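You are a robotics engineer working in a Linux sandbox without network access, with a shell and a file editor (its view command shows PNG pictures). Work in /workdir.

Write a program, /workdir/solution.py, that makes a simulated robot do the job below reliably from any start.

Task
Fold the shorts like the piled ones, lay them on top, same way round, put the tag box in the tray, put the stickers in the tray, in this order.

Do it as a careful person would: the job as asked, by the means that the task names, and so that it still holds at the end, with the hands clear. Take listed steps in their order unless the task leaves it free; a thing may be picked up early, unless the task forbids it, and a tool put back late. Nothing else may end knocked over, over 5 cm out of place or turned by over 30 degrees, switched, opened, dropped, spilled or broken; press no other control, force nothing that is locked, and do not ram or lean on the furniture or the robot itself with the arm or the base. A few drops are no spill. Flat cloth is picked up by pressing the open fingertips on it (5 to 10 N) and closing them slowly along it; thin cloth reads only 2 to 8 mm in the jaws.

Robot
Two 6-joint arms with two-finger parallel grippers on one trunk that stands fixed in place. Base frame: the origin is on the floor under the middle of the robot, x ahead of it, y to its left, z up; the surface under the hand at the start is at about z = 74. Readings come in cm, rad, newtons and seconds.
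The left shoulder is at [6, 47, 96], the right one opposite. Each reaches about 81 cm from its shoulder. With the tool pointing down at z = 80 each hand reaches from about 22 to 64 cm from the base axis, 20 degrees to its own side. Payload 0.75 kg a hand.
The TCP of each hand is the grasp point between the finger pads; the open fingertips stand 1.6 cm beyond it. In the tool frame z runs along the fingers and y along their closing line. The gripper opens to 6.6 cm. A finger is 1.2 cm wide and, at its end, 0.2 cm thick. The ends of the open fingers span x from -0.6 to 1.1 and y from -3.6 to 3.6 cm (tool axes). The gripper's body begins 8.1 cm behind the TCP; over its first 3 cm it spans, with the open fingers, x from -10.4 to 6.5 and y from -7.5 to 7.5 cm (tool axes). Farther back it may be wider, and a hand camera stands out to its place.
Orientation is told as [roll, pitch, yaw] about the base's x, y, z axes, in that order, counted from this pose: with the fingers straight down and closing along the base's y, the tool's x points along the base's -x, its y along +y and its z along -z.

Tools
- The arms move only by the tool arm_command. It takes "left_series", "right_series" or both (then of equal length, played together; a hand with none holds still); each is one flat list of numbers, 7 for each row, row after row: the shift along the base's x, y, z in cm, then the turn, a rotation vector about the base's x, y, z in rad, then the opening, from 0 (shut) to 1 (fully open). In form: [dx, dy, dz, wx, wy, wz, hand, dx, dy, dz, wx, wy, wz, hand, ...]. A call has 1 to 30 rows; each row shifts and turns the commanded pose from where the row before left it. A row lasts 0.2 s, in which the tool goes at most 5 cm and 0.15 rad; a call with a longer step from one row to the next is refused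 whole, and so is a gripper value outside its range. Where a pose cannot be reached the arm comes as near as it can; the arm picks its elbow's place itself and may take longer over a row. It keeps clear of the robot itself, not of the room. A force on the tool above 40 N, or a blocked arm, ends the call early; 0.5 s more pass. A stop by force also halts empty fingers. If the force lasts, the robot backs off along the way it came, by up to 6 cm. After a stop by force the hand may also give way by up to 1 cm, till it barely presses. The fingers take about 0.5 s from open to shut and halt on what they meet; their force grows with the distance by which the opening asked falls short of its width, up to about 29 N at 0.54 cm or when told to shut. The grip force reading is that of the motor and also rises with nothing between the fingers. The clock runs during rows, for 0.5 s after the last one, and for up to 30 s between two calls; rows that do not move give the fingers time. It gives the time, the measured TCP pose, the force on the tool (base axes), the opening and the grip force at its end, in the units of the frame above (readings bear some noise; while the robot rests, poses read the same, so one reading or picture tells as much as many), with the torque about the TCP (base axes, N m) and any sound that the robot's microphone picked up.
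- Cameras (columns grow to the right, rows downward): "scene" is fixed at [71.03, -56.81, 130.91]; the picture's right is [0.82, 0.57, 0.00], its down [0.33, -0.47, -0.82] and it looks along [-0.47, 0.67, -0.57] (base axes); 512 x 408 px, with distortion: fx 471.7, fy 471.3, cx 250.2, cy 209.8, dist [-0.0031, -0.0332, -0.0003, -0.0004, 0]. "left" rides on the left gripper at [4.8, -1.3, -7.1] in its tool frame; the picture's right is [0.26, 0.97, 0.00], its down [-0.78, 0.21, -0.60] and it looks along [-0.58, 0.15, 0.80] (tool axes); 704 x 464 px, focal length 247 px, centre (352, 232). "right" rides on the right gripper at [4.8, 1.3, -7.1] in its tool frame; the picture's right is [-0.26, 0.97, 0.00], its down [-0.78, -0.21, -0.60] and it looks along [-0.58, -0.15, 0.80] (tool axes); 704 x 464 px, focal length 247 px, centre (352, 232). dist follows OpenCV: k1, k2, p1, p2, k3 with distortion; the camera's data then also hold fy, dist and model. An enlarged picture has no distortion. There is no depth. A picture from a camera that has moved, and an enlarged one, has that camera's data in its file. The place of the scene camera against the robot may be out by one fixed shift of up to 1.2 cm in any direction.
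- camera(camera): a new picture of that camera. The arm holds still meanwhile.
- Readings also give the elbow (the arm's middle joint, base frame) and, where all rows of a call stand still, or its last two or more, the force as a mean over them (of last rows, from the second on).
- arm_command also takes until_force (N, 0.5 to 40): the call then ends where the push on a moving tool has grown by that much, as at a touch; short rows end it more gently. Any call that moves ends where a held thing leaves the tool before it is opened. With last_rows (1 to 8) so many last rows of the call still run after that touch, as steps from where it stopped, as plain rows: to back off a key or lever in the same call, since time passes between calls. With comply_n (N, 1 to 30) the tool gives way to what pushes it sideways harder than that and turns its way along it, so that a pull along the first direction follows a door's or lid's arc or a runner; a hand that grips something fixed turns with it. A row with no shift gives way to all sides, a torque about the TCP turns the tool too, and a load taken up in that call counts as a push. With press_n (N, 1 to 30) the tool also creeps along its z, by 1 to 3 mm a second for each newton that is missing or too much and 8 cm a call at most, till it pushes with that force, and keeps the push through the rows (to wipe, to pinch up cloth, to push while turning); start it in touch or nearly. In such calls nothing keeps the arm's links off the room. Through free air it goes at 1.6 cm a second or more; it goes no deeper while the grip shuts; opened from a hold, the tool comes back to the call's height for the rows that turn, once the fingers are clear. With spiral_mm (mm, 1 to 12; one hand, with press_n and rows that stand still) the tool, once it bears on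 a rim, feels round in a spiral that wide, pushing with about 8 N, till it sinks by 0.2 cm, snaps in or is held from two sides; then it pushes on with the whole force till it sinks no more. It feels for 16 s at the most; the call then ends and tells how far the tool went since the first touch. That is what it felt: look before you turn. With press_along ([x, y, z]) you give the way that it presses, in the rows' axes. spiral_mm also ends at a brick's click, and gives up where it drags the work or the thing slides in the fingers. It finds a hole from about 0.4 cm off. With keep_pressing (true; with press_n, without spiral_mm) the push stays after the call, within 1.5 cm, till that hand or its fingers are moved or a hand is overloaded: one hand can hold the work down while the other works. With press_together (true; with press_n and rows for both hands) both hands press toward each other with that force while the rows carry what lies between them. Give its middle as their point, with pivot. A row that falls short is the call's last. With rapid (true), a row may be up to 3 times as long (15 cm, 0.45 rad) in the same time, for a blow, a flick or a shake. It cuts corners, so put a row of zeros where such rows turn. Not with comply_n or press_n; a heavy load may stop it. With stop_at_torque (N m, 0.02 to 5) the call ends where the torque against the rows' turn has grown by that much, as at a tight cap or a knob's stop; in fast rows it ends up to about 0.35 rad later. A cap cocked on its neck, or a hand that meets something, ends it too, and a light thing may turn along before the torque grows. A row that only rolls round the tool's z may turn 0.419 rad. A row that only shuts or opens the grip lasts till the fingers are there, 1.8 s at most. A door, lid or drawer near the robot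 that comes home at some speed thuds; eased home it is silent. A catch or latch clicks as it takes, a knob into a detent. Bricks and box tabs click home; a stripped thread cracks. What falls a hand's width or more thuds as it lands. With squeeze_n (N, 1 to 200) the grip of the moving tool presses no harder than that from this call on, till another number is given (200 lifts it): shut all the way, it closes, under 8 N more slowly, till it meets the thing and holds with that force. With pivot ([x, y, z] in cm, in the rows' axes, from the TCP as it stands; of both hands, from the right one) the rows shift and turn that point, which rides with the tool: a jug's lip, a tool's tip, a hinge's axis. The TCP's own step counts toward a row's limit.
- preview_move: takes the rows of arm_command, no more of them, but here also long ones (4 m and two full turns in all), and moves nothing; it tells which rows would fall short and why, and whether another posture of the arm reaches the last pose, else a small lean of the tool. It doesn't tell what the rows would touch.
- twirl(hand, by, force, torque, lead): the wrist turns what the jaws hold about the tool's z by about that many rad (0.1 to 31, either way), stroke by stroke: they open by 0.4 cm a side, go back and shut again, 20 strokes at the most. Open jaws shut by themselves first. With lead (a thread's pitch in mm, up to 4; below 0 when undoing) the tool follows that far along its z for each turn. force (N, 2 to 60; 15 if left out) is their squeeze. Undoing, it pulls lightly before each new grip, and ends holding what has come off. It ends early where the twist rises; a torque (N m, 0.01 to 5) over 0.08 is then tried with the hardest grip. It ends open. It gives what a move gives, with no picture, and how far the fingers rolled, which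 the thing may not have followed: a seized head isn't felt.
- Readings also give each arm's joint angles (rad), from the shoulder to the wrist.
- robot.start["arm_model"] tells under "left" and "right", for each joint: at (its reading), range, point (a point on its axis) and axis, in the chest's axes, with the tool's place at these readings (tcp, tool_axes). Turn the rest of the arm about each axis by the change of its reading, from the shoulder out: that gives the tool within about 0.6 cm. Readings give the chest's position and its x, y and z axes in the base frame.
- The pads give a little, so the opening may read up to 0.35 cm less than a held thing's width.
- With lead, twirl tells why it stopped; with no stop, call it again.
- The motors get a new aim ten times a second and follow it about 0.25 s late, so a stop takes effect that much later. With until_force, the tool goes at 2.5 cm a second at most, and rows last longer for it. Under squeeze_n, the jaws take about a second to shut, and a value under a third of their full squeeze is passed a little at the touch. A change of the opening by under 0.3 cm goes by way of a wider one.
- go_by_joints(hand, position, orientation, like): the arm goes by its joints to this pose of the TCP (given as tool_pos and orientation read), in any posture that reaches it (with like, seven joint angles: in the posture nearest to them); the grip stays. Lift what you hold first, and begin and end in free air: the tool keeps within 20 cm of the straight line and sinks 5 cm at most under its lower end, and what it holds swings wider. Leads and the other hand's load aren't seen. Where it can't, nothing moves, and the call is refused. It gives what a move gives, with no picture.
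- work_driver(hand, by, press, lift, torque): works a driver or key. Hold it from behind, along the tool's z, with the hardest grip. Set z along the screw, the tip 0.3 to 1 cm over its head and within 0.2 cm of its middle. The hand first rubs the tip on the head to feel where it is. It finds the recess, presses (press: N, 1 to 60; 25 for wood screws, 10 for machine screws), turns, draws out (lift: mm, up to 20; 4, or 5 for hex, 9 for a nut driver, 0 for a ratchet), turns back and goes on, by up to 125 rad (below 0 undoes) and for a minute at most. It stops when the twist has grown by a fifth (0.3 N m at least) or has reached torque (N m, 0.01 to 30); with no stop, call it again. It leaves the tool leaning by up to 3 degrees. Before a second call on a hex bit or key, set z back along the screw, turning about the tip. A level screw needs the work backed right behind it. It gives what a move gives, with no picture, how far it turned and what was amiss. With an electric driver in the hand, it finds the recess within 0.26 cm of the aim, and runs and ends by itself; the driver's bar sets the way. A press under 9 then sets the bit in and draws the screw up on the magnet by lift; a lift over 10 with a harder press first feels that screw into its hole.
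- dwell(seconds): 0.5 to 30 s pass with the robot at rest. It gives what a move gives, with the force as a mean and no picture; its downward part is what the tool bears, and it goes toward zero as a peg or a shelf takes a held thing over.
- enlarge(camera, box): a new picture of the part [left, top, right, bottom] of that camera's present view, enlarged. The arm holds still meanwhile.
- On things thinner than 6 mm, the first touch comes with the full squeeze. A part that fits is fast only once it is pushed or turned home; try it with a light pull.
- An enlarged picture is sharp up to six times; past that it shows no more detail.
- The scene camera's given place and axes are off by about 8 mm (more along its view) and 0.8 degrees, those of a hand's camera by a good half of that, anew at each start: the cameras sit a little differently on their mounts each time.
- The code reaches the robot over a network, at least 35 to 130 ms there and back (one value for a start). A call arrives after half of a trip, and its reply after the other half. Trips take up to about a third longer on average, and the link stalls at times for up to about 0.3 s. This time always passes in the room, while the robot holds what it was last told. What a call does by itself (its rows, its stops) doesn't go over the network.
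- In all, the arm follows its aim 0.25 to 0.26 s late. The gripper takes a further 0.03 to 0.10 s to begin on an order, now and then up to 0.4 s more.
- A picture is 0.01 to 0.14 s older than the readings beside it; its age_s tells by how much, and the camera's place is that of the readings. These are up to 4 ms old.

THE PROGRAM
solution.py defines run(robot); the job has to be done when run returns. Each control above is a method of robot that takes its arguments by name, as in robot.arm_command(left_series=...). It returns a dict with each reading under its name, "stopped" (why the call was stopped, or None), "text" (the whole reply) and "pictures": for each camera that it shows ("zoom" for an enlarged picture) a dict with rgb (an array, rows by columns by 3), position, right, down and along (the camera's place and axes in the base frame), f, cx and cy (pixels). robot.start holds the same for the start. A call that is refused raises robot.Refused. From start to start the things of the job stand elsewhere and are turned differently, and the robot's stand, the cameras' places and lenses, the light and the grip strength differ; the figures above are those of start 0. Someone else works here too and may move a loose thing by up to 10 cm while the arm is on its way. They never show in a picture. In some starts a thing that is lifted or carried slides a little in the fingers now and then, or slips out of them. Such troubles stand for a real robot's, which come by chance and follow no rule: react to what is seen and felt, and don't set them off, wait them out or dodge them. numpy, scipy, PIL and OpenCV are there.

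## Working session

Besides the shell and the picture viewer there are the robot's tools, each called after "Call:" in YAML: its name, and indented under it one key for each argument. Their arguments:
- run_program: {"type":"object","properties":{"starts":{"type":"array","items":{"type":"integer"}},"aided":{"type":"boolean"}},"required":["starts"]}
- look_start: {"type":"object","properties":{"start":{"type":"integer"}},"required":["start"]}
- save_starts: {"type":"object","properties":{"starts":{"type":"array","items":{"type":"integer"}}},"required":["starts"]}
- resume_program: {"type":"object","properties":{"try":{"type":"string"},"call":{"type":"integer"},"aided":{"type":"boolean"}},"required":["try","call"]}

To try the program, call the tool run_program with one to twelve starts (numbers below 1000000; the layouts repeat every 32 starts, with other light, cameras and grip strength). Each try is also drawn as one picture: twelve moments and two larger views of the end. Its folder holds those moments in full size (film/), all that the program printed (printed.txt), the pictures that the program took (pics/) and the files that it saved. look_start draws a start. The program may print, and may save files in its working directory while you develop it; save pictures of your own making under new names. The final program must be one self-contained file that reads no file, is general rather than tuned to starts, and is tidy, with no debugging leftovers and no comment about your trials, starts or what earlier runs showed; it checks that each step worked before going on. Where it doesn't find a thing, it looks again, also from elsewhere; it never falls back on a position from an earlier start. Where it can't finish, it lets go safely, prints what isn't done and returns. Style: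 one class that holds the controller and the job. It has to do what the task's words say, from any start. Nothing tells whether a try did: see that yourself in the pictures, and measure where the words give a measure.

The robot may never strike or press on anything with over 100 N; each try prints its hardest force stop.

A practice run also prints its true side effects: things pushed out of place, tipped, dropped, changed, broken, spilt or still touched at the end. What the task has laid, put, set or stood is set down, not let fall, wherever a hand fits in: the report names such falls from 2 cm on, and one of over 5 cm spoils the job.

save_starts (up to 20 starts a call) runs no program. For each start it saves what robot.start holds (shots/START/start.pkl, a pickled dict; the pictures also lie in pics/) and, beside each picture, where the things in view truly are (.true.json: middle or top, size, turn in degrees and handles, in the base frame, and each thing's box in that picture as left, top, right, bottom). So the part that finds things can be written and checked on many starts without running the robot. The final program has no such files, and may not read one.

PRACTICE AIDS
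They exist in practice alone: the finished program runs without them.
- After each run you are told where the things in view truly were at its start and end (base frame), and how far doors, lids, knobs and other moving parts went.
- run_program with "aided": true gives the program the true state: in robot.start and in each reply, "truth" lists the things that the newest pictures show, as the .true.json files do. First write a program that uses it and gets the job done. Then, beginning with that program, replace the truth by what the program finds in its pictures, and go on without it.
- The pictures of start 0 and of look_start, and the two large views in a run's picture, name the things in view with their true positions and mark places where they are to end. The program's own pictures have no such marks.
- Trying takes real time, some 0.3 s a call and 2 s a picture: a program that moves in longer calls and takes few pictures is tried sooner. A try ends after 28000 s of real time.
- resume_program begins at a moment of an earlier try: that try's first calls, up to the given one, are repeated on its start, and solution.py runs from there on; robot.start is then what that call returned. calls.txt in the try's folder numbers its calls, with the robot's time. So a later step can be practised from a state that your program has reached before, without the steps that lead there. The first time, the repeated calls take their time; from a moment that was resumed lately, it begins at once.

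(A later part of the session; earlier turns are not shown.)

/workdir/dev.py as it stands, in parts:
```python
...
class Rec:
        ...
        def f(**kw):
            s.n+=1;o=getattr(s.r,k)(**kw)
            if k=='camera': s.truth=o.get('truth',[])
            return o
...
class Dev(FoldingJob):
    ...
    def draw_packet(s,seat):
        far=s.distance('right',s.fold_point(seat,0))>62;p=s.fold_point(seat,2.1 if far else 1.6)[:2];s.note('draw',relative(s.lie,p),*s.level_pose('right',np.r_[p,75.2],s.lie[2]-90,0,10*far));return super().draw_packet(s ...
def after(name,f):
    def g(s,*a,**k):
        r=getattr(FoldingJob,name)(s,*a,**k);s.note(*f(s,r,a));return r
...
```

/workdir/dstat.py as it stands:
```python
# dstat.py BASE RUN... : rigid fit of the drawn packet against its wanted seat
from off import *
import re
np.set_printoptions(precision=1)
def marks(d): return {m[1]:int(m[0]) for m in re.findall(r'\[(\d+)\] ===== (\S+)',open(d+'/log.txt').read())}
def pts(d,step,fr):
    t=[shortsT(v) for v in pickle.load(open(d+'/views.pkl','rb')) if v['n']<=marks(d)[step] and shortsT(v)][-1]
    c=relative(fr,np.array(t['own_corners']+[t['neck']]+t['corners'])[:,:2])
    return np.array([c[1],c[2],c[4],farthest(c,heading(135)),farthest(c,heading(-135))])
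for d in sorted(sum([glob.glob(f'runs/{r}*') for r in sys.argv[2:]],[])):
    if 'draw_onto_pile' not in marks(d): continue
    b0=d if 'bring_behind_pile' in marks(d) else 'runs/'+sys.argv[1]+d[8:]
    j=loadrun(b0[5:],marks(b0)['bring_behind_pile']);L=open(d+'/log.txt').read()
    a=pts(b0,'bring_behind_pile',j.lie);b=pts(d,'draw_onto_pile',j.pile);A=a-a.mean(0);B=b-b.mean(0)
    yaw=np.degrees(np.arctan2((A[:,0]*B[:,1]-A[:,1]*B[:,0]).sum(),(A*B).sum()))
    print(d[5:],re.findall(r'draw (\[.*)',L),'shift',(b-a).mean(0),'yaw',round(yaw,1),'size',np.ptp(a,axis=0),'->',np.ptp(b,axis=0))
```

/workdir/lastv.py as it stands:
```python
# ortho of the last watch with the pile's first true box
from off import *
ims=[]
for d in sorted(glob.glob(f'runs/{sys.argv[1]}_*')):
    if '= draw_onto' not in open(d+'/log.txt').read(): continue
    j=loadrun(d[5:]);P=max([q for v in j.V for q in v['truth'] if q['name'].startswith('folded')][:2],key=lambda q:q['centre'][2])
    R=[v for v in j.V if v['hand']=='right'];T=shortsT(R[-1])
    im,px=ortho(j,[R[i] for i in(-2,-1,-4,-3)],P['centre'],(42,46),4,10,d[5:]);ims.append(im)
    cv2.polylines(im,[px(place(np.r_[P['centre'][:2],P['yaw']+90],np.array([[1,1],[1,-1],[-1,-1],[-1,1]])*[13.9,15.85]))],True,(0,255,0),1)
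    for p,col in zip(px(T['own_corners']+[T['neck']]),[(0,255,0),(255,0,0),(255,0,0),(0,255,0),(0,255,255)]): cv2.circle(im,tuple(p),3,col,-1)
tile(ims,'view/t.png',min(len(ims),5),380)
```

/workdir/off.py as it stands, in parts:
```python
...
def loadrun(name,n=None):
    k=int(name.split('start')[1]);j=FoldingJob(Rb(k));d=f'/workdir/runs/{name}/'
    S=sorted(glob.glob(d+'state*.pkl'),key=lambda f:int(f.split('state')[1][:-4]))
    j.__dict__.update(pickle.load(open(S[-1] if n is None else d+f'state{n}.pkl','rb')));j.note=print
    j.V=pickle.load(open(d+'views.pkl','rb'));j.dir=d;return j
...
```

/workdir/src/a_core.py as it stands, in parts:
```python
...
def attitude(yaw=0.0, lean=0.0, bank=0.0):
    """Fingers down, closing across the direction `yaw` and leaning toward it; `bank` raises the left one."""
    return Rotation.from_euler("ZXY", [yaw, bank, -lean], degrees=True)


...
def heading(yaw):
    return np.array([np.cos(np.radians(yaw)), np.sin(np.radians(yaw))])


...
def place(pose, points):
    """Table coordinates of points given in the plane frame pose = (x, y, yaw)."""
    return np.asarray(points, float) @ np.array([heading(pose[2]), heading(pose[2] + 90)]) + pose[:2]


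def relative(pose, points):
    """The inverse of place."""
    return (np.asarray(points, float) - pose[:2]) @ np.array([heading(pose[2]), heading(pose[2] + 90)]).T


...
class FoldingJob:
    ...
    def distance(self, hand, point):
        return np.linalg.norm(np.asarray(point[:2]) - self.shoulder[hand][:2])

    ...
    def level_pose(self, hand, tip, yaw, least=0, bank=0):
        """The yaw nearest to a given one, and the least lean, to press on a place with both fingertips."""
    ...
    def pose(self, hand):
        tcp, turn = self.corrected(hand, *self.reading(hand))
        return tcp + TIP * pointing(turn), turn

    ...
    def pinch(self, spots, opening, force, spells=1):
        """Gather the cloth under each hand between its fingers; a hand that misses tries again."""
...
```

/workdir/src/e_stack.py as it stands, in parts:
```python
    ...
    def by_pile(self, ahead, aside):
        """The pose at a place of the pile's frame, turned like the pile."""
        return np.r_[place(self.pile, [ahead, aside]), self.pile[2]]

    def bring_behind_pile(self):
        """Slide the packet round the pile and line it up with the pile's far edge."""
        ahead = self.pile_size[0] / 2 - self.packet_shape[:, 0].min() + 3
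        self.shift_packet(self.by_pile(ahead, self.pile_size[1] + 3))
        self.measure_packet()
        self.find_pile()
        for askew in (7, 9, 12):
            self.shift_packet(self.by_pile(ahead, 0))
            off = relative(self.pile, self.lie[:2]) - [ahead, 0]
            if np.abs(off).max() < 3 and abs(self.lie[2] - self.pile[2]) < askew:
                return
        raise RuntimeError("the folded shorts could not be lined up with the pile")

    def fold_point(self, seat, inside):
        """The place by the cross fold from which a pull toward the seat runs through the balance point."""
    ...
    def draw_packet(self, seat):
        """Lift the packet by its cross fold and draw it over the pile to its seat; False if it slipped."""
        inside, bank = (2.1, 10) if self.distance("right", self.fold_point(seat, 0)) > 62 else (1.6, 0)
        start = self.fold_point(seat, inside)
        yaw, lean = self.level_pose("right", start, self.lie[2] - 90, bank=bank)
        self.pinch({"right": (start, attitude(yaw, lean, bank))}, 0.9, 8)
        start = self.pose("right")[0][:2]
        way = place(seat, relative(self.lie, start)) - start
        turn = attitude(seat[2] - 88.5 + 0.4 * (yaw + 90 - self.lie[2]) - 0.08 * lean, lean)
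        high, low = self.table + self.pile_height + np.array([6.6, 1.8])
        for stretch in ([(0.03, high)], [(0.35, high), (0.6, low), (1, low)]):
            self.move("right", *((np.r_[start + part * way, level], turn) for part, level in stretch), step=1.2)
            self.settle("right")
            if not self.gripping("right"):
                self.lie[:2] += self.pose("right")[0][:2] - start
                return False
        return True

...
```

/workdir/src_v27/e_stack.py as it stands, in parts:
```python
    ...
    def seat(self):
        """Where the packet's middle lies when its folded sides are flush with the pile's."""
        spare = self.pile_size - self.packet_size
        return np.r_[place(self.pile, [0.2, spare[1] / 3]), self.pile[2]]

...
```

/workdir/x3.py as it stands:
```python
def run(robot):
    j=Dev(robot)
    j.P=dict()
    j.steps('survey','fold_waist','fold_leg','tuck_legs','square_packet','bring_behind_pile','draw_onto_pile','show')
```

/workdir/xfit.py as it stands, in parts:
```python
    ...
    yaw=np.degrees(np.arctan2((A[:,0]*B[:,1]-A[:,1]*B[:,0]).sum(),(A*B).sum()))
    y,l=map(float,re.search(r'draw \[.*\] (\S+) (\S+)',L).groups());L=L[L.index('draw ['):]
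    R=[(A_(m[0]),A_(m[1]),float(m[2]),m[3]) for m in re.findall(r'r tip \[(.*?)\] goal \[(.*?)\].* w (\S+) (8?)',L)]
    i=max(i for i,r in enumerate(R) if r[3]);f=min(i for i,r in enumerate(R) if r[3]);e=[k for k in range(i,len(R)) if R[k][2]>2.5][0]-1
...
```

View /workdir/view/t.png

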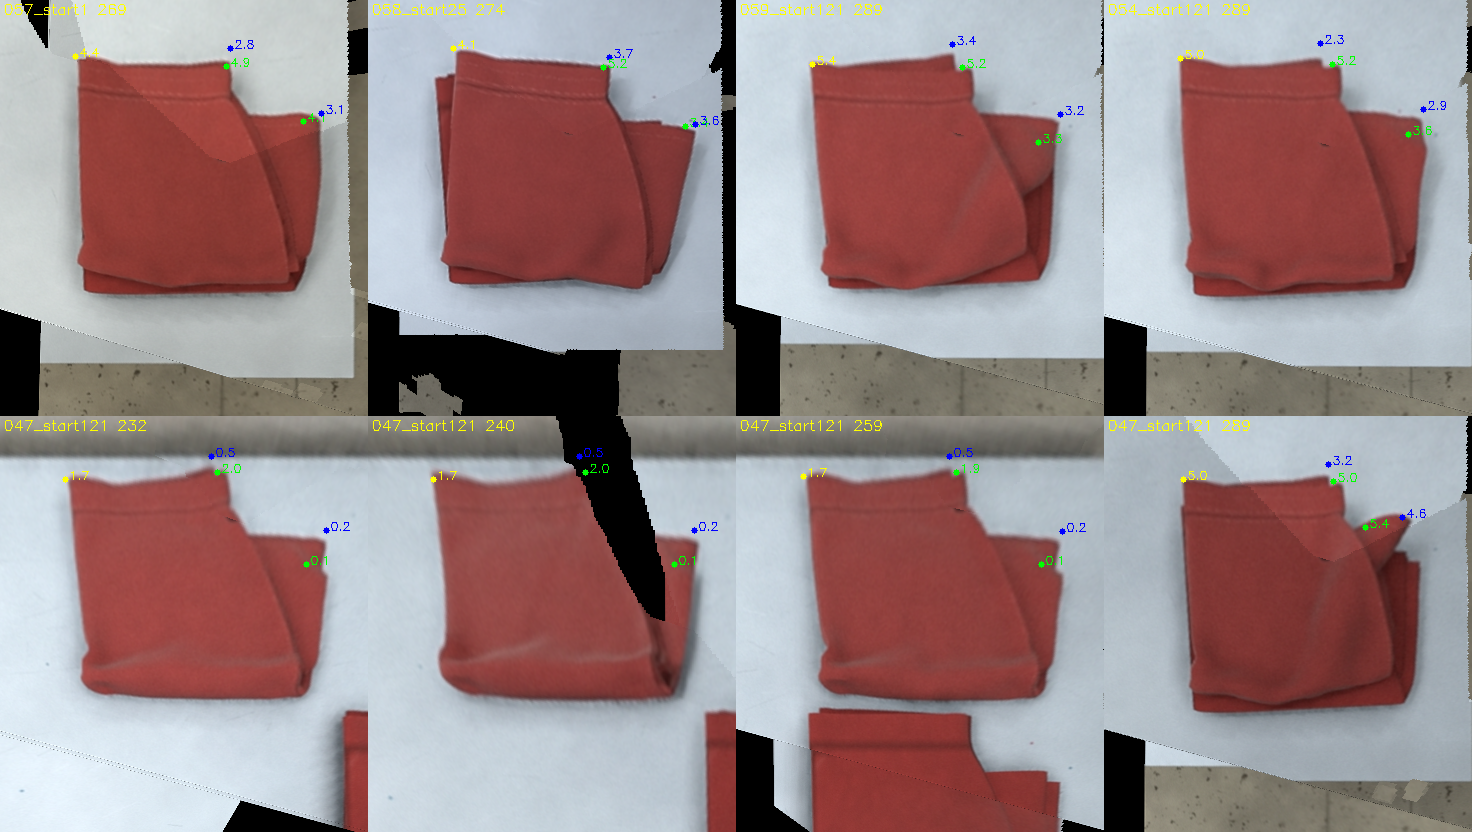

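```bash
cd /workdir && cat > gap.py <<'E'
exec(open('dstat.py').read().split('for d in sorted')[0])
A_=lambda s:np.array(s.split(),float)
rows=[]
for d in sorted(sum([glob.glob(f'runs/{r}*') for r in sys.argv[1:]],[])):
    if 'draw_onto_pile' not in marks(d): continue
    j=loadrun(d[5:],marks(d)['bring_behind_pile']);L=open(d+'/log.txt').read()
    y,l=map(float,re.search(r'draw \[.*\] (\S+) (\S+)',L).groups());L=L[L.index('draw ['):]
    R=[(A_(m[0]),A_(m[1]),float(m[2]),m[3]) for m in re.findall(r'r tip \[(.*?)\] goal \[(.*?)\].* w (\S+) (8?)',L)]
    i=max(i for i,r in enumerate(R) if r[3]);g=[r for r in R[:i] if r[2]>5.5][-1]
    P=relative(j.pile,place(j.lie,j.packet_shape));t=relative(j.pile,g[0][:2]);f=relative(j.pile,g[0][:2]+2.95*heading(y-90))
    edge=j.pile_shape[np.abs(j.pile_shape[:,1]-t[1])<2,0].max();fold=P[np.abs(P[:,1]-t[1])<2,0].min()
    rows.append([int(d[5:8]),int(d[14:]),y+90-j.lie[2],l,fold-edge,f[0]-edge,fold-f[0],g[0][2]-j.table,R[i][0][2]-j.table,R[i][2]*10,R[i+2][2]*10])
X=np.array(rows);print('run k q lean gap finger-pile fold-finger zopen zshut grip lifted')
for r in X[np.argsort(X[:,5])]:
    if r[3]>=30: print(' '.join(f'{v:.0f}' if i<4 else f'{v:.1f}' for i,v in enumerate(r)))
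n=X[X[:,3]<30];print(n.mean(0),n.std(0),n.min(0),n.max(0),sep='\n')
E
python3 gap.py 039 043 044 045 046 047
```

```text
run k q lean gap finger-pile fold-finger zopen zshut grip lifted
39 81 10 42 2.5 1.4 1.1 2.5 1.8 8.8 7.7
47 57 18 34 2.3 1.6 0.7 2.4 1.4 3.9 3.6
46 122 11 36 2.5 1.7 0.8 2.2 1.6 8.9 7.0
47 1 29 39 2.5 1.8 0.7 2.6 1.3 5.3 3.4
47 113 7 36 2.8 1.8 1.0 2.4 2.3 9.1 7.7
47 90 15 35 2.6 1.8 0.8 2.0 1.6 8.7 7.8
47 49 7 34 2.8 1.8 0.9 1.9 1.7 8.4 7.8
45 49 14 42 2.8 2.0 0.8 1.6 1.5 6.8 3.7
47 58 11 40 2.7 2.0 0.7 2.3 2.1 6.6 5.6
39 58 18 43 3.0 2.1 0.9 2.4 1.8 8.9 7.9
47 17 7 36 3.1 2.2 0.8 1.8 1.6 7.5 6.8
46 49 7 33 3.0 2.2 0.7 1.4 1.6 8.1 7.4
43 115 0 36 3.1 2.2 0.9 1.3 1.4 8.3 6.5
46 26 12 40 2.7 2.3 0.4 1.8 1.8 8.8 8.0
47 65 30 45 2.9 2.3 0.6 2.3 1.5 8.6 7.7
39 89 25 42 3.2 2.3 0.9 2.1 1.6 7.1 6.4
46 33 30 43 2.8 2.3 0.5 2.3 1.4 8.3 7.8
43 56 0 32 2.8 2.5 0.3 1.5 1.8 9.1 8.7
43 62 3 35 2.9 2.5 0.4 1.4 1.4 7.1 6.5
43 122 18 47 2.9 2.5 0.4 1.9 1.7 12.5 6.7
45 57 24 46 3.1 2.5 0.6 1.6 1.7 7.0 6.8
47 121 21 33 3.0 2.6 0.4 1.4 1.4 9.3 7.5
47 97 29 42 3.0 2.6 0.4 2.4 1.5 8.8 7.3
46 65 23 37 3.1 2.6 0.5 1.7 1.3 9.0 7.7
43 33 37 44 2.8 2.6 0.1 2.1 1.5 7.0 5.7
39 65 38 42 3.1 2.7 0.3 1.8 1.4 7.4 6.7
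45 122 26 42 3.5 2.8 0.7 1.8 1.7 7.7 7.0
46 25 23 36 3.0 2.8 0.2 1.6 1.6 8.8 7.8
46 17 12 32 3.0 2.9 0.1 1.5 1.5 8.7 7.5
44 57 25 46 2.9 2.9 0.0 1.9 1.7 8.6 7.8
39 79 7 42 3.6 2.9 0.7 1.6 1.6 8.5 7.9
47 25 22 33 3.4 3.2 0.2 1.4 1.5 9.1 7.5
46 57 22 35 3.6 3.2 0.4 1.7 1.6 9.4 7.3
44 47 15 38 3.4 3.2 0.1 1.7 1.7 8.4 7.6
43 47 15 38 3.5 3.3 0.3 1.8 1.8 12.4 11.2
43 46 6 38 3.6 3.4 0.2 1.5 1.8 8.0 6.7
44 61 17 42 3.6 3.4 0.2 1.4 1.4 8.3 7.6
46 1 36 39 3.2 3.4 -0.2 1.5 1.5 9.0 7.8
44 122 24 45 3.8 4.1 -0.3 1.9 1.8 3.8 3.6
[43.2 57.   1.1 10.1  2.9  2.1  0.7  1.1  1.2  8.9  7.6]
[ 2.6 23.6  3.3 10.5  0.3  0.4  0.3  0.2  0.2  0.9  0.7]
[39.  14.  -0.   0.   2.4  1.1  0.3  0.8  0.9  7.3  6.6]
[ 47.  124.   13.9  29.    3.6   3.    1.3   2.1   1.8  11.    9.1]
```

```bash
cd /workdir && cp src_v47/a_core.py src/a_core.py && python3 - <<'E'
s=open('src/e_stack.py').read()
s=s.replace('''    def bring_behind_pile(self):
        """Slide the packet round the pile and line it up with the pile's far edge."""
        ahead = self.pile_size[0] / 2 - self.packet_shape[:, 0].min() + 3
''','''    def at_stretch(self):
        """Whether the pile's far edge lies so far out that the fingers lean low over it."""
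        return self.distance("right", self.by_pile(self.pile_size[0] / 2, 0)) > 60.5

    def bring_behind_pile(self):
        """Slide the packet round the pile and line it up with the pile's far edge, with room for a finger."""
        ahead = self.pile_size[0] / 2 - self.packet_shape[:, 0].min() + (3.8 if self.at_stretch() else 3)
''')
old=s[s.index("        inside, bank = (2.1"):s.index("        high, low =")]
new='''        inside, opening, bank = (1.35, 0.78, 10) if self.at_stretch() else (1.6, 0.9, 0)
        start = self.fold_point(seat, inside)
        yaw, lean = self.level_pose("right", start, self.lie[2] - 90, bank=bank)
        askew = yaw + 90 - self.lie[2]
        self.pinch({"right": (start, attitude(yaw, lean, bank))}, opening, 8)
        start = self.pose("right")[0][:2]
        way = place(seat, relative(self.lie, start) - [0.05 * askew, 0]) - start
        turn = attitude(seat[2] - 88.5 + 0.4 * askew - 0.08 * lean, lean)
'''
s=s.replace(old,new)
open('src/e_stack.py','w').write(s)
s=open('dev.py').read()
s=s.replace("far=s.distance('right',s.fold_point(seat,0))>62;p=s.fold_point(seat,2.1 if far else 1.6)","far=s.at_stretch();p=s.fold_point(seat,1.35 if far else 1.6)")
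open('dev.py','w').write(s)
E
python3 mk2.py x3.py
```

```text
undefined: set()
```

Call:
run_program:
  starts: [1,33,65,97,25,57,89,121,81,122,47,61]
  aided: true

```text
start 1: the program ran to its end; ended at 409 s after 256 calls; force stops 0; side effects: none; picture: runs/060_start1/film.png
truly, at the start (base frame, cm): red shorts middle [53.8, -28.0, 74.3], its own corners (two of the hem, then the upper outer ends) [[30.0, 3.7, 74.6], [30.0, -59.7, 74.6], [78.0, -47.8, 74.7], [77.9, -8.5, 75.1]], the middle of its top edge [78.0, -28.0, 74.2], 100% lying open; tag box middle [31.6, 14.6, 75.4], turned 27.0 degrees; order tray top [53.0, 16.0, 74.4], turned -90.0 degrees; stickers middle [40.9, 11.5, 75.3], turned 91.0 degrees; tray middle [53.0, 16.0, 76.0], turned -90.0 degrees
truly, at the end (base frame, cm): red shorts middle [51.3, -75.9, 78.1], its own corners (two of the hem, then the upper outer ends) [[60.2, -91.4, 77.0], [61.2, -92.4, 77.0], [67.2, -79.9, 76.6], [64.6, -80.5, 79.2]], the middle of its top edge [64.0, -61.6, 79.3], 30% lying open; tag box middle [31.6, 14.6, 75.4], turned 27.0 degrees; order tray top [53.0, 16.0, 74.4], turned -90.0 degrees; stickers middle [40.9, 11.5, 75.3], turned 91.0 degrees

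start 33: the program ran to its end; ended at 466 s after 313 calls; force stops 0; side effects: shorts pile was pushed out of place; picture: runs/060_start33/film.png
truly, at the start (base frame, cm): red shorts middle [53.8, -28.0, 74.3], its own corners (two of the hem, then the upper outer ends) [[30.0, 3.7, 74.6], [30.0, -59.7, 74.6], [78.0, -47.8, 74.7], [77.9, -8.5, 75.1]], the middle of its top edge [78.0, -28.0, 74.2], 100% lying open; tag box middle [31.6, 14.6, 75.4], turned 27.0 degrees; order tray top [53.0, 16.0, 74.4], turned -90.0 degrees; stickers middle [40.9, 11.5, 75.3], turned 91.0 degrees; tray middle [53.0, 16.0, 76.0], turned -90.0 degrees
truly, at the end (base frame, cm): red shorts middle [83.6, -73.3, 74.9], its own corners (two of the hem, then the upper outer ends) [[92.2, -89.6, 74.1], [96.0, -88.7, 74.2], [99.9, -73.8, 74.1], [99.6, -72.5, 76.1]], the middle of its top edge [94.0, -55.3, 74.4], 32% lying open; tag box middle [31.6, 14.6, 75.4], turned 27.0 degrees; order tray top [53.0, 16.0, 74.4], turned -90.0 degrees; stickers middle [40.9, 11.5, 75.3], turned 91.0 degrees; folded red shorts middle [54.0, -71.6, 76.4], turned -86.0 degrees; folded red shorts middle [53.4, -72.9, 74.8], turned -89.0 degrees

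start 65: the program ran to its end; ended at 431 s after 292 calls; force stops 0; side effects: none; picture: runs/060_start65/film.png
truly, at the start (base frame, cm): red shorts middle [53.8, -28.0, 74.3], its own corners (two of the hem, then the upper outer ends) [[30.0, 3.7, 74.6], [30.0, -59.7, 74.6], [78.0, -47.8, 74.7], [77.9, -8.5, 75.1]], the middle of its top edge [78.0, -28.0, 74.2], 100% lying open; tag box middle [31.6, 14.6, 75.4], turned 27.0 degrees; order tray top [53.0, 16.0, 74.4], turned -90.0 degrees; stickers middle [40.9, 11.5, 75.3], turned 91.0 degrees; tray middle [53.0, 16.0, 76.0], turned -90.0 degrees
truly, at the end (base frame, cm): red shorts middle [83.4, -74.0, 74.9], its own corners (two of the hem, then the upper outer ends) [[89.0, -90.5, 74.5], [93.9, -90.8, 74.2], [99.7, -77.7, 74.3], [99.0, -76.1, 76.4]], the middle of its top edge [96.9, -58.3, 74.4], 33% lying open; tag box middle [31.6, 14.6, 75.4], turned 27.0 degrees; order tray top [53.0, 16.0, 74.4], turned -90.0 degrees; stickers middle [40.9, 11.5, 75.3], turned 91.0 degrees; folded red shorts middle [52.8, -77.9, 76.4], turned -87.0 degrees; folded red shorts middle [52.2, -79.1, 74.8], turned -90.0 degrees

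start 97: the program ran to its end; ended at 492 s after 325 calls; force stops 0; side effects: none; picture: runs/060_start97/film.png
truly, at the start (base frame, cm): red shorts middle [53.8, -28.0, 74.3], its own corners (two of the hem, then the upper outer ends) [[30.0, 3.7, 74.6], [30.0, -59.7, 74.6], [78.0, -47.8, 74.7], [77.9, -8.5, 75.1]], the middle of its top edge [78.0, -28.0, 74.2], 100% lying open; tag box middle [31.6, 14.6, 75.4], turned 27.0 degrees; order tray top [53.0, 16.0, 74.4], turned -90.0 degrees; stickers middle [40.9, 11.5, 75.3], turned 91.0 degrees; tray middle [53.0, 16.0, 76.0], turned -90.0 degrees
truly, at the end (base frame, cm): red shorts middle [83.4, -74.0, 74.9], its own corners (two of the hem, then the upper outer ends) [[90.8, -88.3, 74.1], [96.1, -88.8, 74.3], [99.9, -72.1, 74.2], [99.5, -73.1, 76.5]], the middle of its top edge [93.3, -55.1, 75.4], 33% lying open; tag box middle [31.6, 14.6, 75.4], turned 27.0 degrees; order tray top [53.0, 16.0, 74.4], turned -90.0 degrees; stickers middle [40.9, 11.5, 75.3], turned 91.0 degrees; folded red shorts middle [54.1, -76.2, 76.4], turned -88.0 degrees; folded red shorts middle [53.8, -77.4, 74.8], turned -90.0 degrees

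start 25: the program ran to its end; ended at 458 s after 294 calls; force stops 0; side effects: none; picture: runs/060_start25/film.png
truly, at the start (base frame, cm): red shorts middle [53.8, -28.0, 74.3], its own corners (two of the hem, then the upper outer ends) [[30.0, 3.7, 74.6], [30.0, -59.7, 74.6], [78.0, -47.8, 74.7], [77.9, -8.5, 75.1]], the middle of its top edge [78.0, -28.0, 74.2], 100% lying open; tag box middle [38.6, 24.1, 75.4], turned 49.0 degrees; order tray top [53.0, 16.0, 74.4], turned -90.0 degrees; stickers middle [38.6, 11.6, 75.3], turned -79.0 degrees; tray middle [53.0, 16.0, 76.0], turned -90.0 degrees
truly, at the end (base frame, cm): red shorts middle [48.4, -75.9, 78.1], its own corners (two of the hem, then the upper outer ends) [[55.2, -91.5, 78.2], [55.3, -93.9, 77.8], [62.9, -83.5, 77.6], [60.2, -82.7, 79.5]], the middle of its top edge [64.0, -64.7, 79.3], 30% lying open; tag box middle [38.6, 24.1, 75.4], turned 49.0 degrees; order tray top [53.0, 16.0, 74.4], turned -90.0 degrees; stickers middle [38.6, 11.6, 75.3], turned -79.0 degrees

start 57: the program ran to its end; ended at 383 s after 252 calls; force stops 0; side effects: none; picture: runs/060_start57/film.png
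truly, at the start (base frame, cm): red shorts middle [53.8, -28.0, 74.3], its own corners (two of the hem, then the upper outer ends) [[30.0, 3.7, 74.6], [30.0, -59.7, 74.6], [78.0, -47.8, 74.7], [77.9, -8.5, 75.1]], the middle of its top edge [78.0, -28.0, 74.2], 100% lying open; tag box middle [38.6, 24.1, 75.4], turned 49.0 degrees; order tray top [53.0, 16.0, 74.4], turned -90.0 degrees; stickers middle [38.6, 11.6, 75.3], turned -79.0 degrees; tray middle [53.0, 16.0, 76.0], turned -90.0 degrees
truly, at the end (base frame, cm): red shorts middle [47.3, -75.4, 78.3], its own corners (two of the hem, then the upper outer ends) [[55.1, -90.6, 77.4], [55.9, -92.7, 77.3], [61.8, -82.6, 77.7], [60.1, -81.1, 79.5]], the middle of its top edge [61.9, -62.9, 77.9], 30% lying open; tag box middle [38.6, 24.1, 75.4], turned 49.0 degrees; order tray top [53.0, 16.0, 74.4], turned -90.0 degrees; stickers middle [38.6, 11.6, 75.3], turned -79.0 degrees

start 89: the program ran to its end; ended at 461 s after 308 calls; force stops 0; side effects: none; picture: runs/060_start89/film.png
truly, at the start (base frame, cm): red shorts middle [53.8, -28.0, 74.3], its own corners (two of the hem, then the upper outer ends) [[30.0, 3.7, 74.6], [30.0, -59.7, 74.6], [78.0, -47.8, 74.7], [77.9, -8.5, 75.1]], the middle of its top edge [78.0, -28.0, 74.2], 100% lying open; tag box middle [38.6, 24.1, 75.4], turned 49.0 degrees; order tray top [53.0, 16.0, 74.4], turned -90.0 degrees; stickers middle [38.6, 11.6, 75.3], turned -79.0 degrees; tray middle [53.0, 16.0, 76.0], turned -90.0 degrees
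truly, at the end (base frame, cm): red shorts middle [47.7, -75.1, 78.0], its own corners (two of the hem, then the upper outer ends) [[54.6, -91.6, 77.4], [55.4, -92.3, 77.8], [63.5, -80.7, 77.6], [61.6, -81.6, 79.7]], the middle of its top edge [62.9, -62.5, 79.1], 31% lying open; tag box middle [38.6, 24.1, 75.4], turned 49.0 degrees; order tray top [53.0, 16.0, 74.4], turned -90.0 degrees; stickers middle [38.6, 11.6, 75.3], turned -79.0 degrees

start 121: the program ran to its end; ended at 526 s after 357 calls; force stops 1, the hardest at 40 N; side effects: none; picture: runs/060_start121/film.png
truly, at the start (base frame, cm): red shorts middle [53.8, -28.0, 74.3], its own corners (two of the hem, then the upper outer ends) [[30.0, 3.7, 74.6], [30.0, -59.7, 74.6], [78.0, -47.8, 74.7], [77.9, -8.5, 75.1]], the middle of its top edge [78.0, -28.0, 74.2], 100% lying open; tag box middle [38.6, 24.1, 75.4], turned 49.0 degrees; order tray top [53.0, 16.0, 74.4], turned -90.0 degrees; stickers middle [38.6, 11.6, 75.3], turned -79.0 degrees; tray middle [53.0, 16.0, 76.0], turned -90.0 degrees
truly, at the end (base frame, cm): red shorts middle [49.0, -74.9, 78.4], its own corners (two of the hem, then the upper outer ends) [[54.7, -91.8, 77.3], [55.4, -91.9, 78.7], [63.6, -80.2, 77.5], [62.0, -82.2, 78.8]], the middle of its top edge [63.7, -63.2, 79.3], 27% lying open; tag box middle [38.6, 24.1, 75.4], turned 49.0 degrees; order tray top [53.0, 16.0, 74.4], turned -90.0 degrees; stickers middle [38.6, 11.6, 75.3], turned -79.0 degrees

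start 81: the program ran to its end; ended at 410 s after 276 calls; force stops 0; side effects: none; picture: runs/060_start81/film.png
truly, at the start (base frame, cm): red shorts middle [48.8, -33.0, 74.3], its own corners (two of the hem, then the upper outer ends) [[25.0, -1.3, 74.6], [25.0, -64.7, 74.6], [73.0, -52.8, 74.7], [72.9, -13.5, 75.1]], the middle of its top edge [73.0, -33.0, 74.2], 100% lying open; tag box middle [32.5, 17.0, 75.4], turned -133.0 degrees; order tray top [48.0, 11.0, 74.4], turned -90.0 degrees; stickers middle [35.4, 4.8, 75.3], turned 6.0 degrees; tray middle [48.0, 11.0, 76.0], turned -90.0 degrees
truly, at the end (base frame, cm): red shorts middle [44.5, -82.1, 78.1], its own corners (two of the hem, then the upper outer ends) [[53.9, -98.0, 77.0], [55.5, -97.9, 77.5], [59.3, -86.6, 77.6], [57.2, -87.4, 79.2]], the middle of its top edge [57.6, -68.1, 79.0], 31% lying open; tag box middle [32.5, 17.0, 75.4], turned -133.0 degrees; order tray top [48.0, 11.0, 74.4], turned -90.0 degrees; stickers middle [35.4, 4.8, 75.3], turned 6.0 degrees

start 122: the program ran to its end; ended at 439 s after 287 calls; force stops 0; side effects: none; picture: runs/060_start122/film.png
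truly, at the start (base frame, cm): red shorts middle [48.8, -38.0, 74.3], its own corners (two of the hem, then the upper outer ends) [[25.0, -6.3, 74.6], [25.0, -69.7, 74.6], [73.0, -57.8, 74.7], [72.9, -18.5, 75.1]], the middle of its top edge [73.0, -38.0, 74.2], 100% lying open; tag box middle [34.4, 12.5, 75.4], turned 113.0 degrees; order tray top [48.0, 6.0, 74.4], turned -90.0 degrees; stickers middle [32.5, 2.0, 75.3], turned 33.0 degrees; tray middle [48.0, 6.0, 76.0], turned -90.0 degrees
truly, at the end (base frame, cm): red shorts middle [40.5, -86.3, 78.0], its own corners (two of the hem, then the upper outer ends) [[48.1, -103.6, 77.4], [49.0, -103.2, 78.3], [55.8, -90.9, 77.6], [54.0, -91.8, 79.2]], the middle of its top edge [54.7, -73.3, 78.9], 31% lying open; tag box middle [34.4, 12.5, 75.4], turned 113.0 degrees; order tray top [48.0, 6.0, 74.4], turned -90.0 degrees; stickers middle [32.5, 2.0, 75.3], turned 33.0 degrees

start 47: the program ran to its end; ended at 426 s after 288 calls; force stops 0; side effects: none; picture: runs/060_start47/film.png
truly, at the start (base frame, cm): red shorts middle [48.8, -38.0, 74.3], its own corners (two of the hem, then the upper outer ends) [[25.0, -6.3, 74.6], [25.0, -69.7, 74.6], [73.0, -57.8, 74.7], [72.9, -18.5, 75.1]], the middle of its top edge [73.0, -38.0, 74.2], 100% lying open; tag box middle [33.7, 9.7, 75.4], turned 105.0 degrees; order tray top [48.0, 6.0, 74.4], turned -90.0 degrees; stickers middle [32.0, -1.5, 75.3], turned 155.0 degrees; tray middle [48.0, 6.0, 76.0], turned -90.0 degrees
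truly, at the end (base frame, cm): red shorts middle [40.3, -85.4, 78.0], its own corners (two of the hem, then the upper outer ends) [[47.6, -102.5, 76.8], [48.1, -102.6, 78.5], [54.6, -91.6, 77.5], [52.9, -92.3, 79.3]], the middle of its top edge [55.1, -73.3, 79.0], 30% lying open; tag box middle [33.7, 9.7, 75.4], turned 105.0 degrees; order tray top [48.0, 6.0, 74.4], turned -90.0 degrees; stickers middle [32.0, -1.5, 75.3], turned 155.0 degrees

start 61: the program ran to its end; ended at 433 s after 282 calls; force stops 0; side effects: none; picture: runs/060_start61/film.png
truly, at the start (base frame, cm): red shorts middle [53.8, -28.0, 74.3], its own corners (two of the hem, then the upper outer ends) [[30.0, 3.7, 74.6], [30.0, -59.7, 74.6], [78.0, -47.8, 74.7], [77.9, -8.5, 75.1]], the middle of its top edge [78.0, -28.0, 74.2], 100% lying open; tag box middle [41.4, 32.0, 75.4], turned 22.0 degrees; order tray top [53.0, 16.0, 74.4], turned -90.0 degrees; stickers middle [38.7, 13.0, 75.3], turned 10.0 degrees; tray middle [53.0, 16.0, 76.0], turned -90.0 degrees
truly, at the end (base frame, cm): red shorts middle [45.4, -74.9, 78.1], its own corners (two of the hem, then the upper outer ends) [[50.5, -89.5, 77.3], [53.5, -92.6, 77.3], [60.3, -82.5, 77.9], [58.8, -81.3, 79.6]], the middle of its top edge [61.8, -63.1, 77.9], 32% lying open; tag box middle [41.4, 32.0, 75.4], turned 22.0 degrees; order tray top [53.0, 16.0, 74.4], turned -90.0 degrees; stickers middle [38.7, 13.0, 75.3], turned 10.0 degrees
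```

```bash
cd /workdir; python3 rep.py 060 | grep -v "held thing" | sed 's/.*OUT/   OUT/' | tr '\n' ' ' | sed 's/start/\nstart/g;s/far.left.near.right//g' | cut -c1-230; echo; python3 dstat.py 060 060; sed -i 's/r\[2\]>5.5/r[2]>R[0][2]-.3/' gap.py; python3 gap.py 060 2>&1 | head -13; python3 lastv.py 060
```

```text
start1 {} A [1. 0.1 2. ] B [-0.7 1.1 2.2] top 2.5 pk [27.1 31.8]     OUT  [1.2 1.3 -1. -2.1] h 3.5 0.3 
start121 {} A [1.7 0.1 1.5] B [-0.6 -1.8 1.6] top 2.5 pk [26.5 30.2]     OUT  [-0.3 -0.8 -1.3 -0.9] h 5.3 0.27     ! [329] STOP stopped in row 1 (right hand): the force on the tool passed its limit at 40 N (the readings are from a
start122 {} A [1.4 0.1 2. ] B [-1. -0.5 2.2] top 2.5 pk [27.5 30.8]     OUT  [-2.1 0.4 1.8 -0.8] h 2.5 0.31 
start25 {} A [0.8 1.1 2.1] B [-0.9 1.9 2. ] top 2.4 pk [27.  30.7]     OUT  [0.1 -0.9 1. 1.1] h 3.0 0.3     ! [162] STOP None left hand out of reach, approached as far as the arm can: row 5 (row 5: joint 2 at its end (1 is at the 
start33 {} A [1.5 0.2 2.4] B [-0.5 1.1 2.2] top 2.5 pk [27.2 29.5]     !     raise RuntimeError("the folded shorts could not be lined up with the pile")     ! RuntimeError: the folded shorts could not be lined up with the pile 
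start47 {} A [2.1 0.7 1.7] B [-1. -0.9 2.2] top 2.4 pk [27.2 30.7]     OUT  [-1.6 -0.2 0.5 -1. ] h 2.8 0.3 
start57 {} A [1.5 1.5 2.1] B [-0.7 1.8 2.3] top 2.5 pk [26.7 31.7]     OUT  [-2.3 -0.6 0.8 -0.1] h 3.4 0.3 
start61 {} A [2.8 2.4 2.4] B [-0.6 1.8 2.5] top 2.7 pk [27.3 30.8]     OUT  [0.5 0.1 -0.2 0.3] h 3.5 0.32 
start65 {} A [1.6 0. 1.9] B [-0.4 1.6 2.3] top 2.5 pk [27.6 30.4]     !     raise RuntimeError("the folded shorts could not be lined up with the pile")     ! RuntimeError: the folded shorts could not be lined up with the pile 
start81 {} A [1.4 0.7 2.1] B [-1.2 -0.4 2.1] top 2.5 pk [27.6 30.2]     OUT  [-2.5 -0.9 1.6 -1.1] h 2.7 0.31 
start89 {} A [0.5 -0. 2.4] B [-1.1 -0.4 2.8] top 3.0 pk [27.9 29.8]     OUT  [-0.9 -0.2 2. -0.5] h 2.8 0.31 
start97 {} A [1.5 1. 2. ] B [-0.9 0.5 2.6] top 3.2 pk [28.7 30.2]     !     raise RuntimeError("the folded shorts could not be lined up with the pile")     ! RuntimeError: the folded shorts could not be lined up with the pile 

060_start1 ['[-11.9   1.7] -53.76 44'] shift [0.6 1.5] yaw 4.9 size [26.7 32.2] -> [28.2 30.8]
060_start121 ['[-11.3   2.2] -67.72 36'] shift [ 1.2 -0.2] yaw 2.2 size [26.6 31.1] -> [26.1 29.7]
060_start122 ['[-12.2   1.9] -77.69 35'] shift [-2.1  0.3] yaw 3.5 size [28.5 31.5] -> [27.9 30.2]
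060_start25 ['[-12.    1.7] -72.15 40'] shift [-1.  -0.9] yaw -5.9 size [26.8 32.4] -> [28.2 31.6]
060_start47 ['[-12.1   1.8] -91.05 37'] shift [-0.8  0.1] yaw 0.0 size [27.5 31.9] -> [26.4 30.1]
060_start57 ['[-12.   2.] -67.58 35'] shift [-1.6 -0.6] yaw -1.6 size [26.7 31.3] -> [25.9 30.7]
060_start61 ['[-12.2   1.8] -80.1 26'] shift [-0.4 -1.3] yaw -1.9 size [28.5 31.7] -> [27.6 31.8]
060_start81 ['[-12.4   2. ] -79.28 35'] shift [-1.4 -0.2] yaw 0.5 size [27.3 32.1] -> [26.8 29.7]
060_start89 ['[-12.2   2.2] -67.15 35'] shift [-1.2 -0.2] yaw -3.7 size [28.4 32.1] -> [28.7 30.7]
run k q lean gap finger-pile fold-finger zopen zshut grip lifted
60 81 8 35 3.3 1.4 1.9 1.9 1.7 11.0 9.5
60 122 15 35 3.3 2.0 1.3 2.0 1.7 10.6 7.7
60 25 17 40 3.6 2.0 1.6 1.9 1.5 8.3 4.9
60 47 -0 37 3.6 2.3 1.3 1.5 1.9 8.4 7.6
60 89 21 35 4.3 3.0 1.3 1.5 1.4 8.5 7.8
60 57 22 35 4.1 3.0 1.1 1.4 1.8 8.6 7.3
60 1 33 44 4.5 3.4 1.1 1.9 1.4 3.6 3.4
60 121 22 36 4.4 3.6 0.9 1.2 1.3 8.7 7.9
[60.  61.   8.5 26.   4.3  3.4  0.9  1.1  1.3  9.4  7.6]
[0. 0. 0. 0. 0. 0. 0. 0. 0. 0. 0.]
[60.  61.   8.5 26.   4.3  3.4  0.9  1.1  1.3  9.4  7.6]
[60.  61.   8.5 26.   4.3  3.4  0.9  1.1  1.3  9.4  7.6]
```

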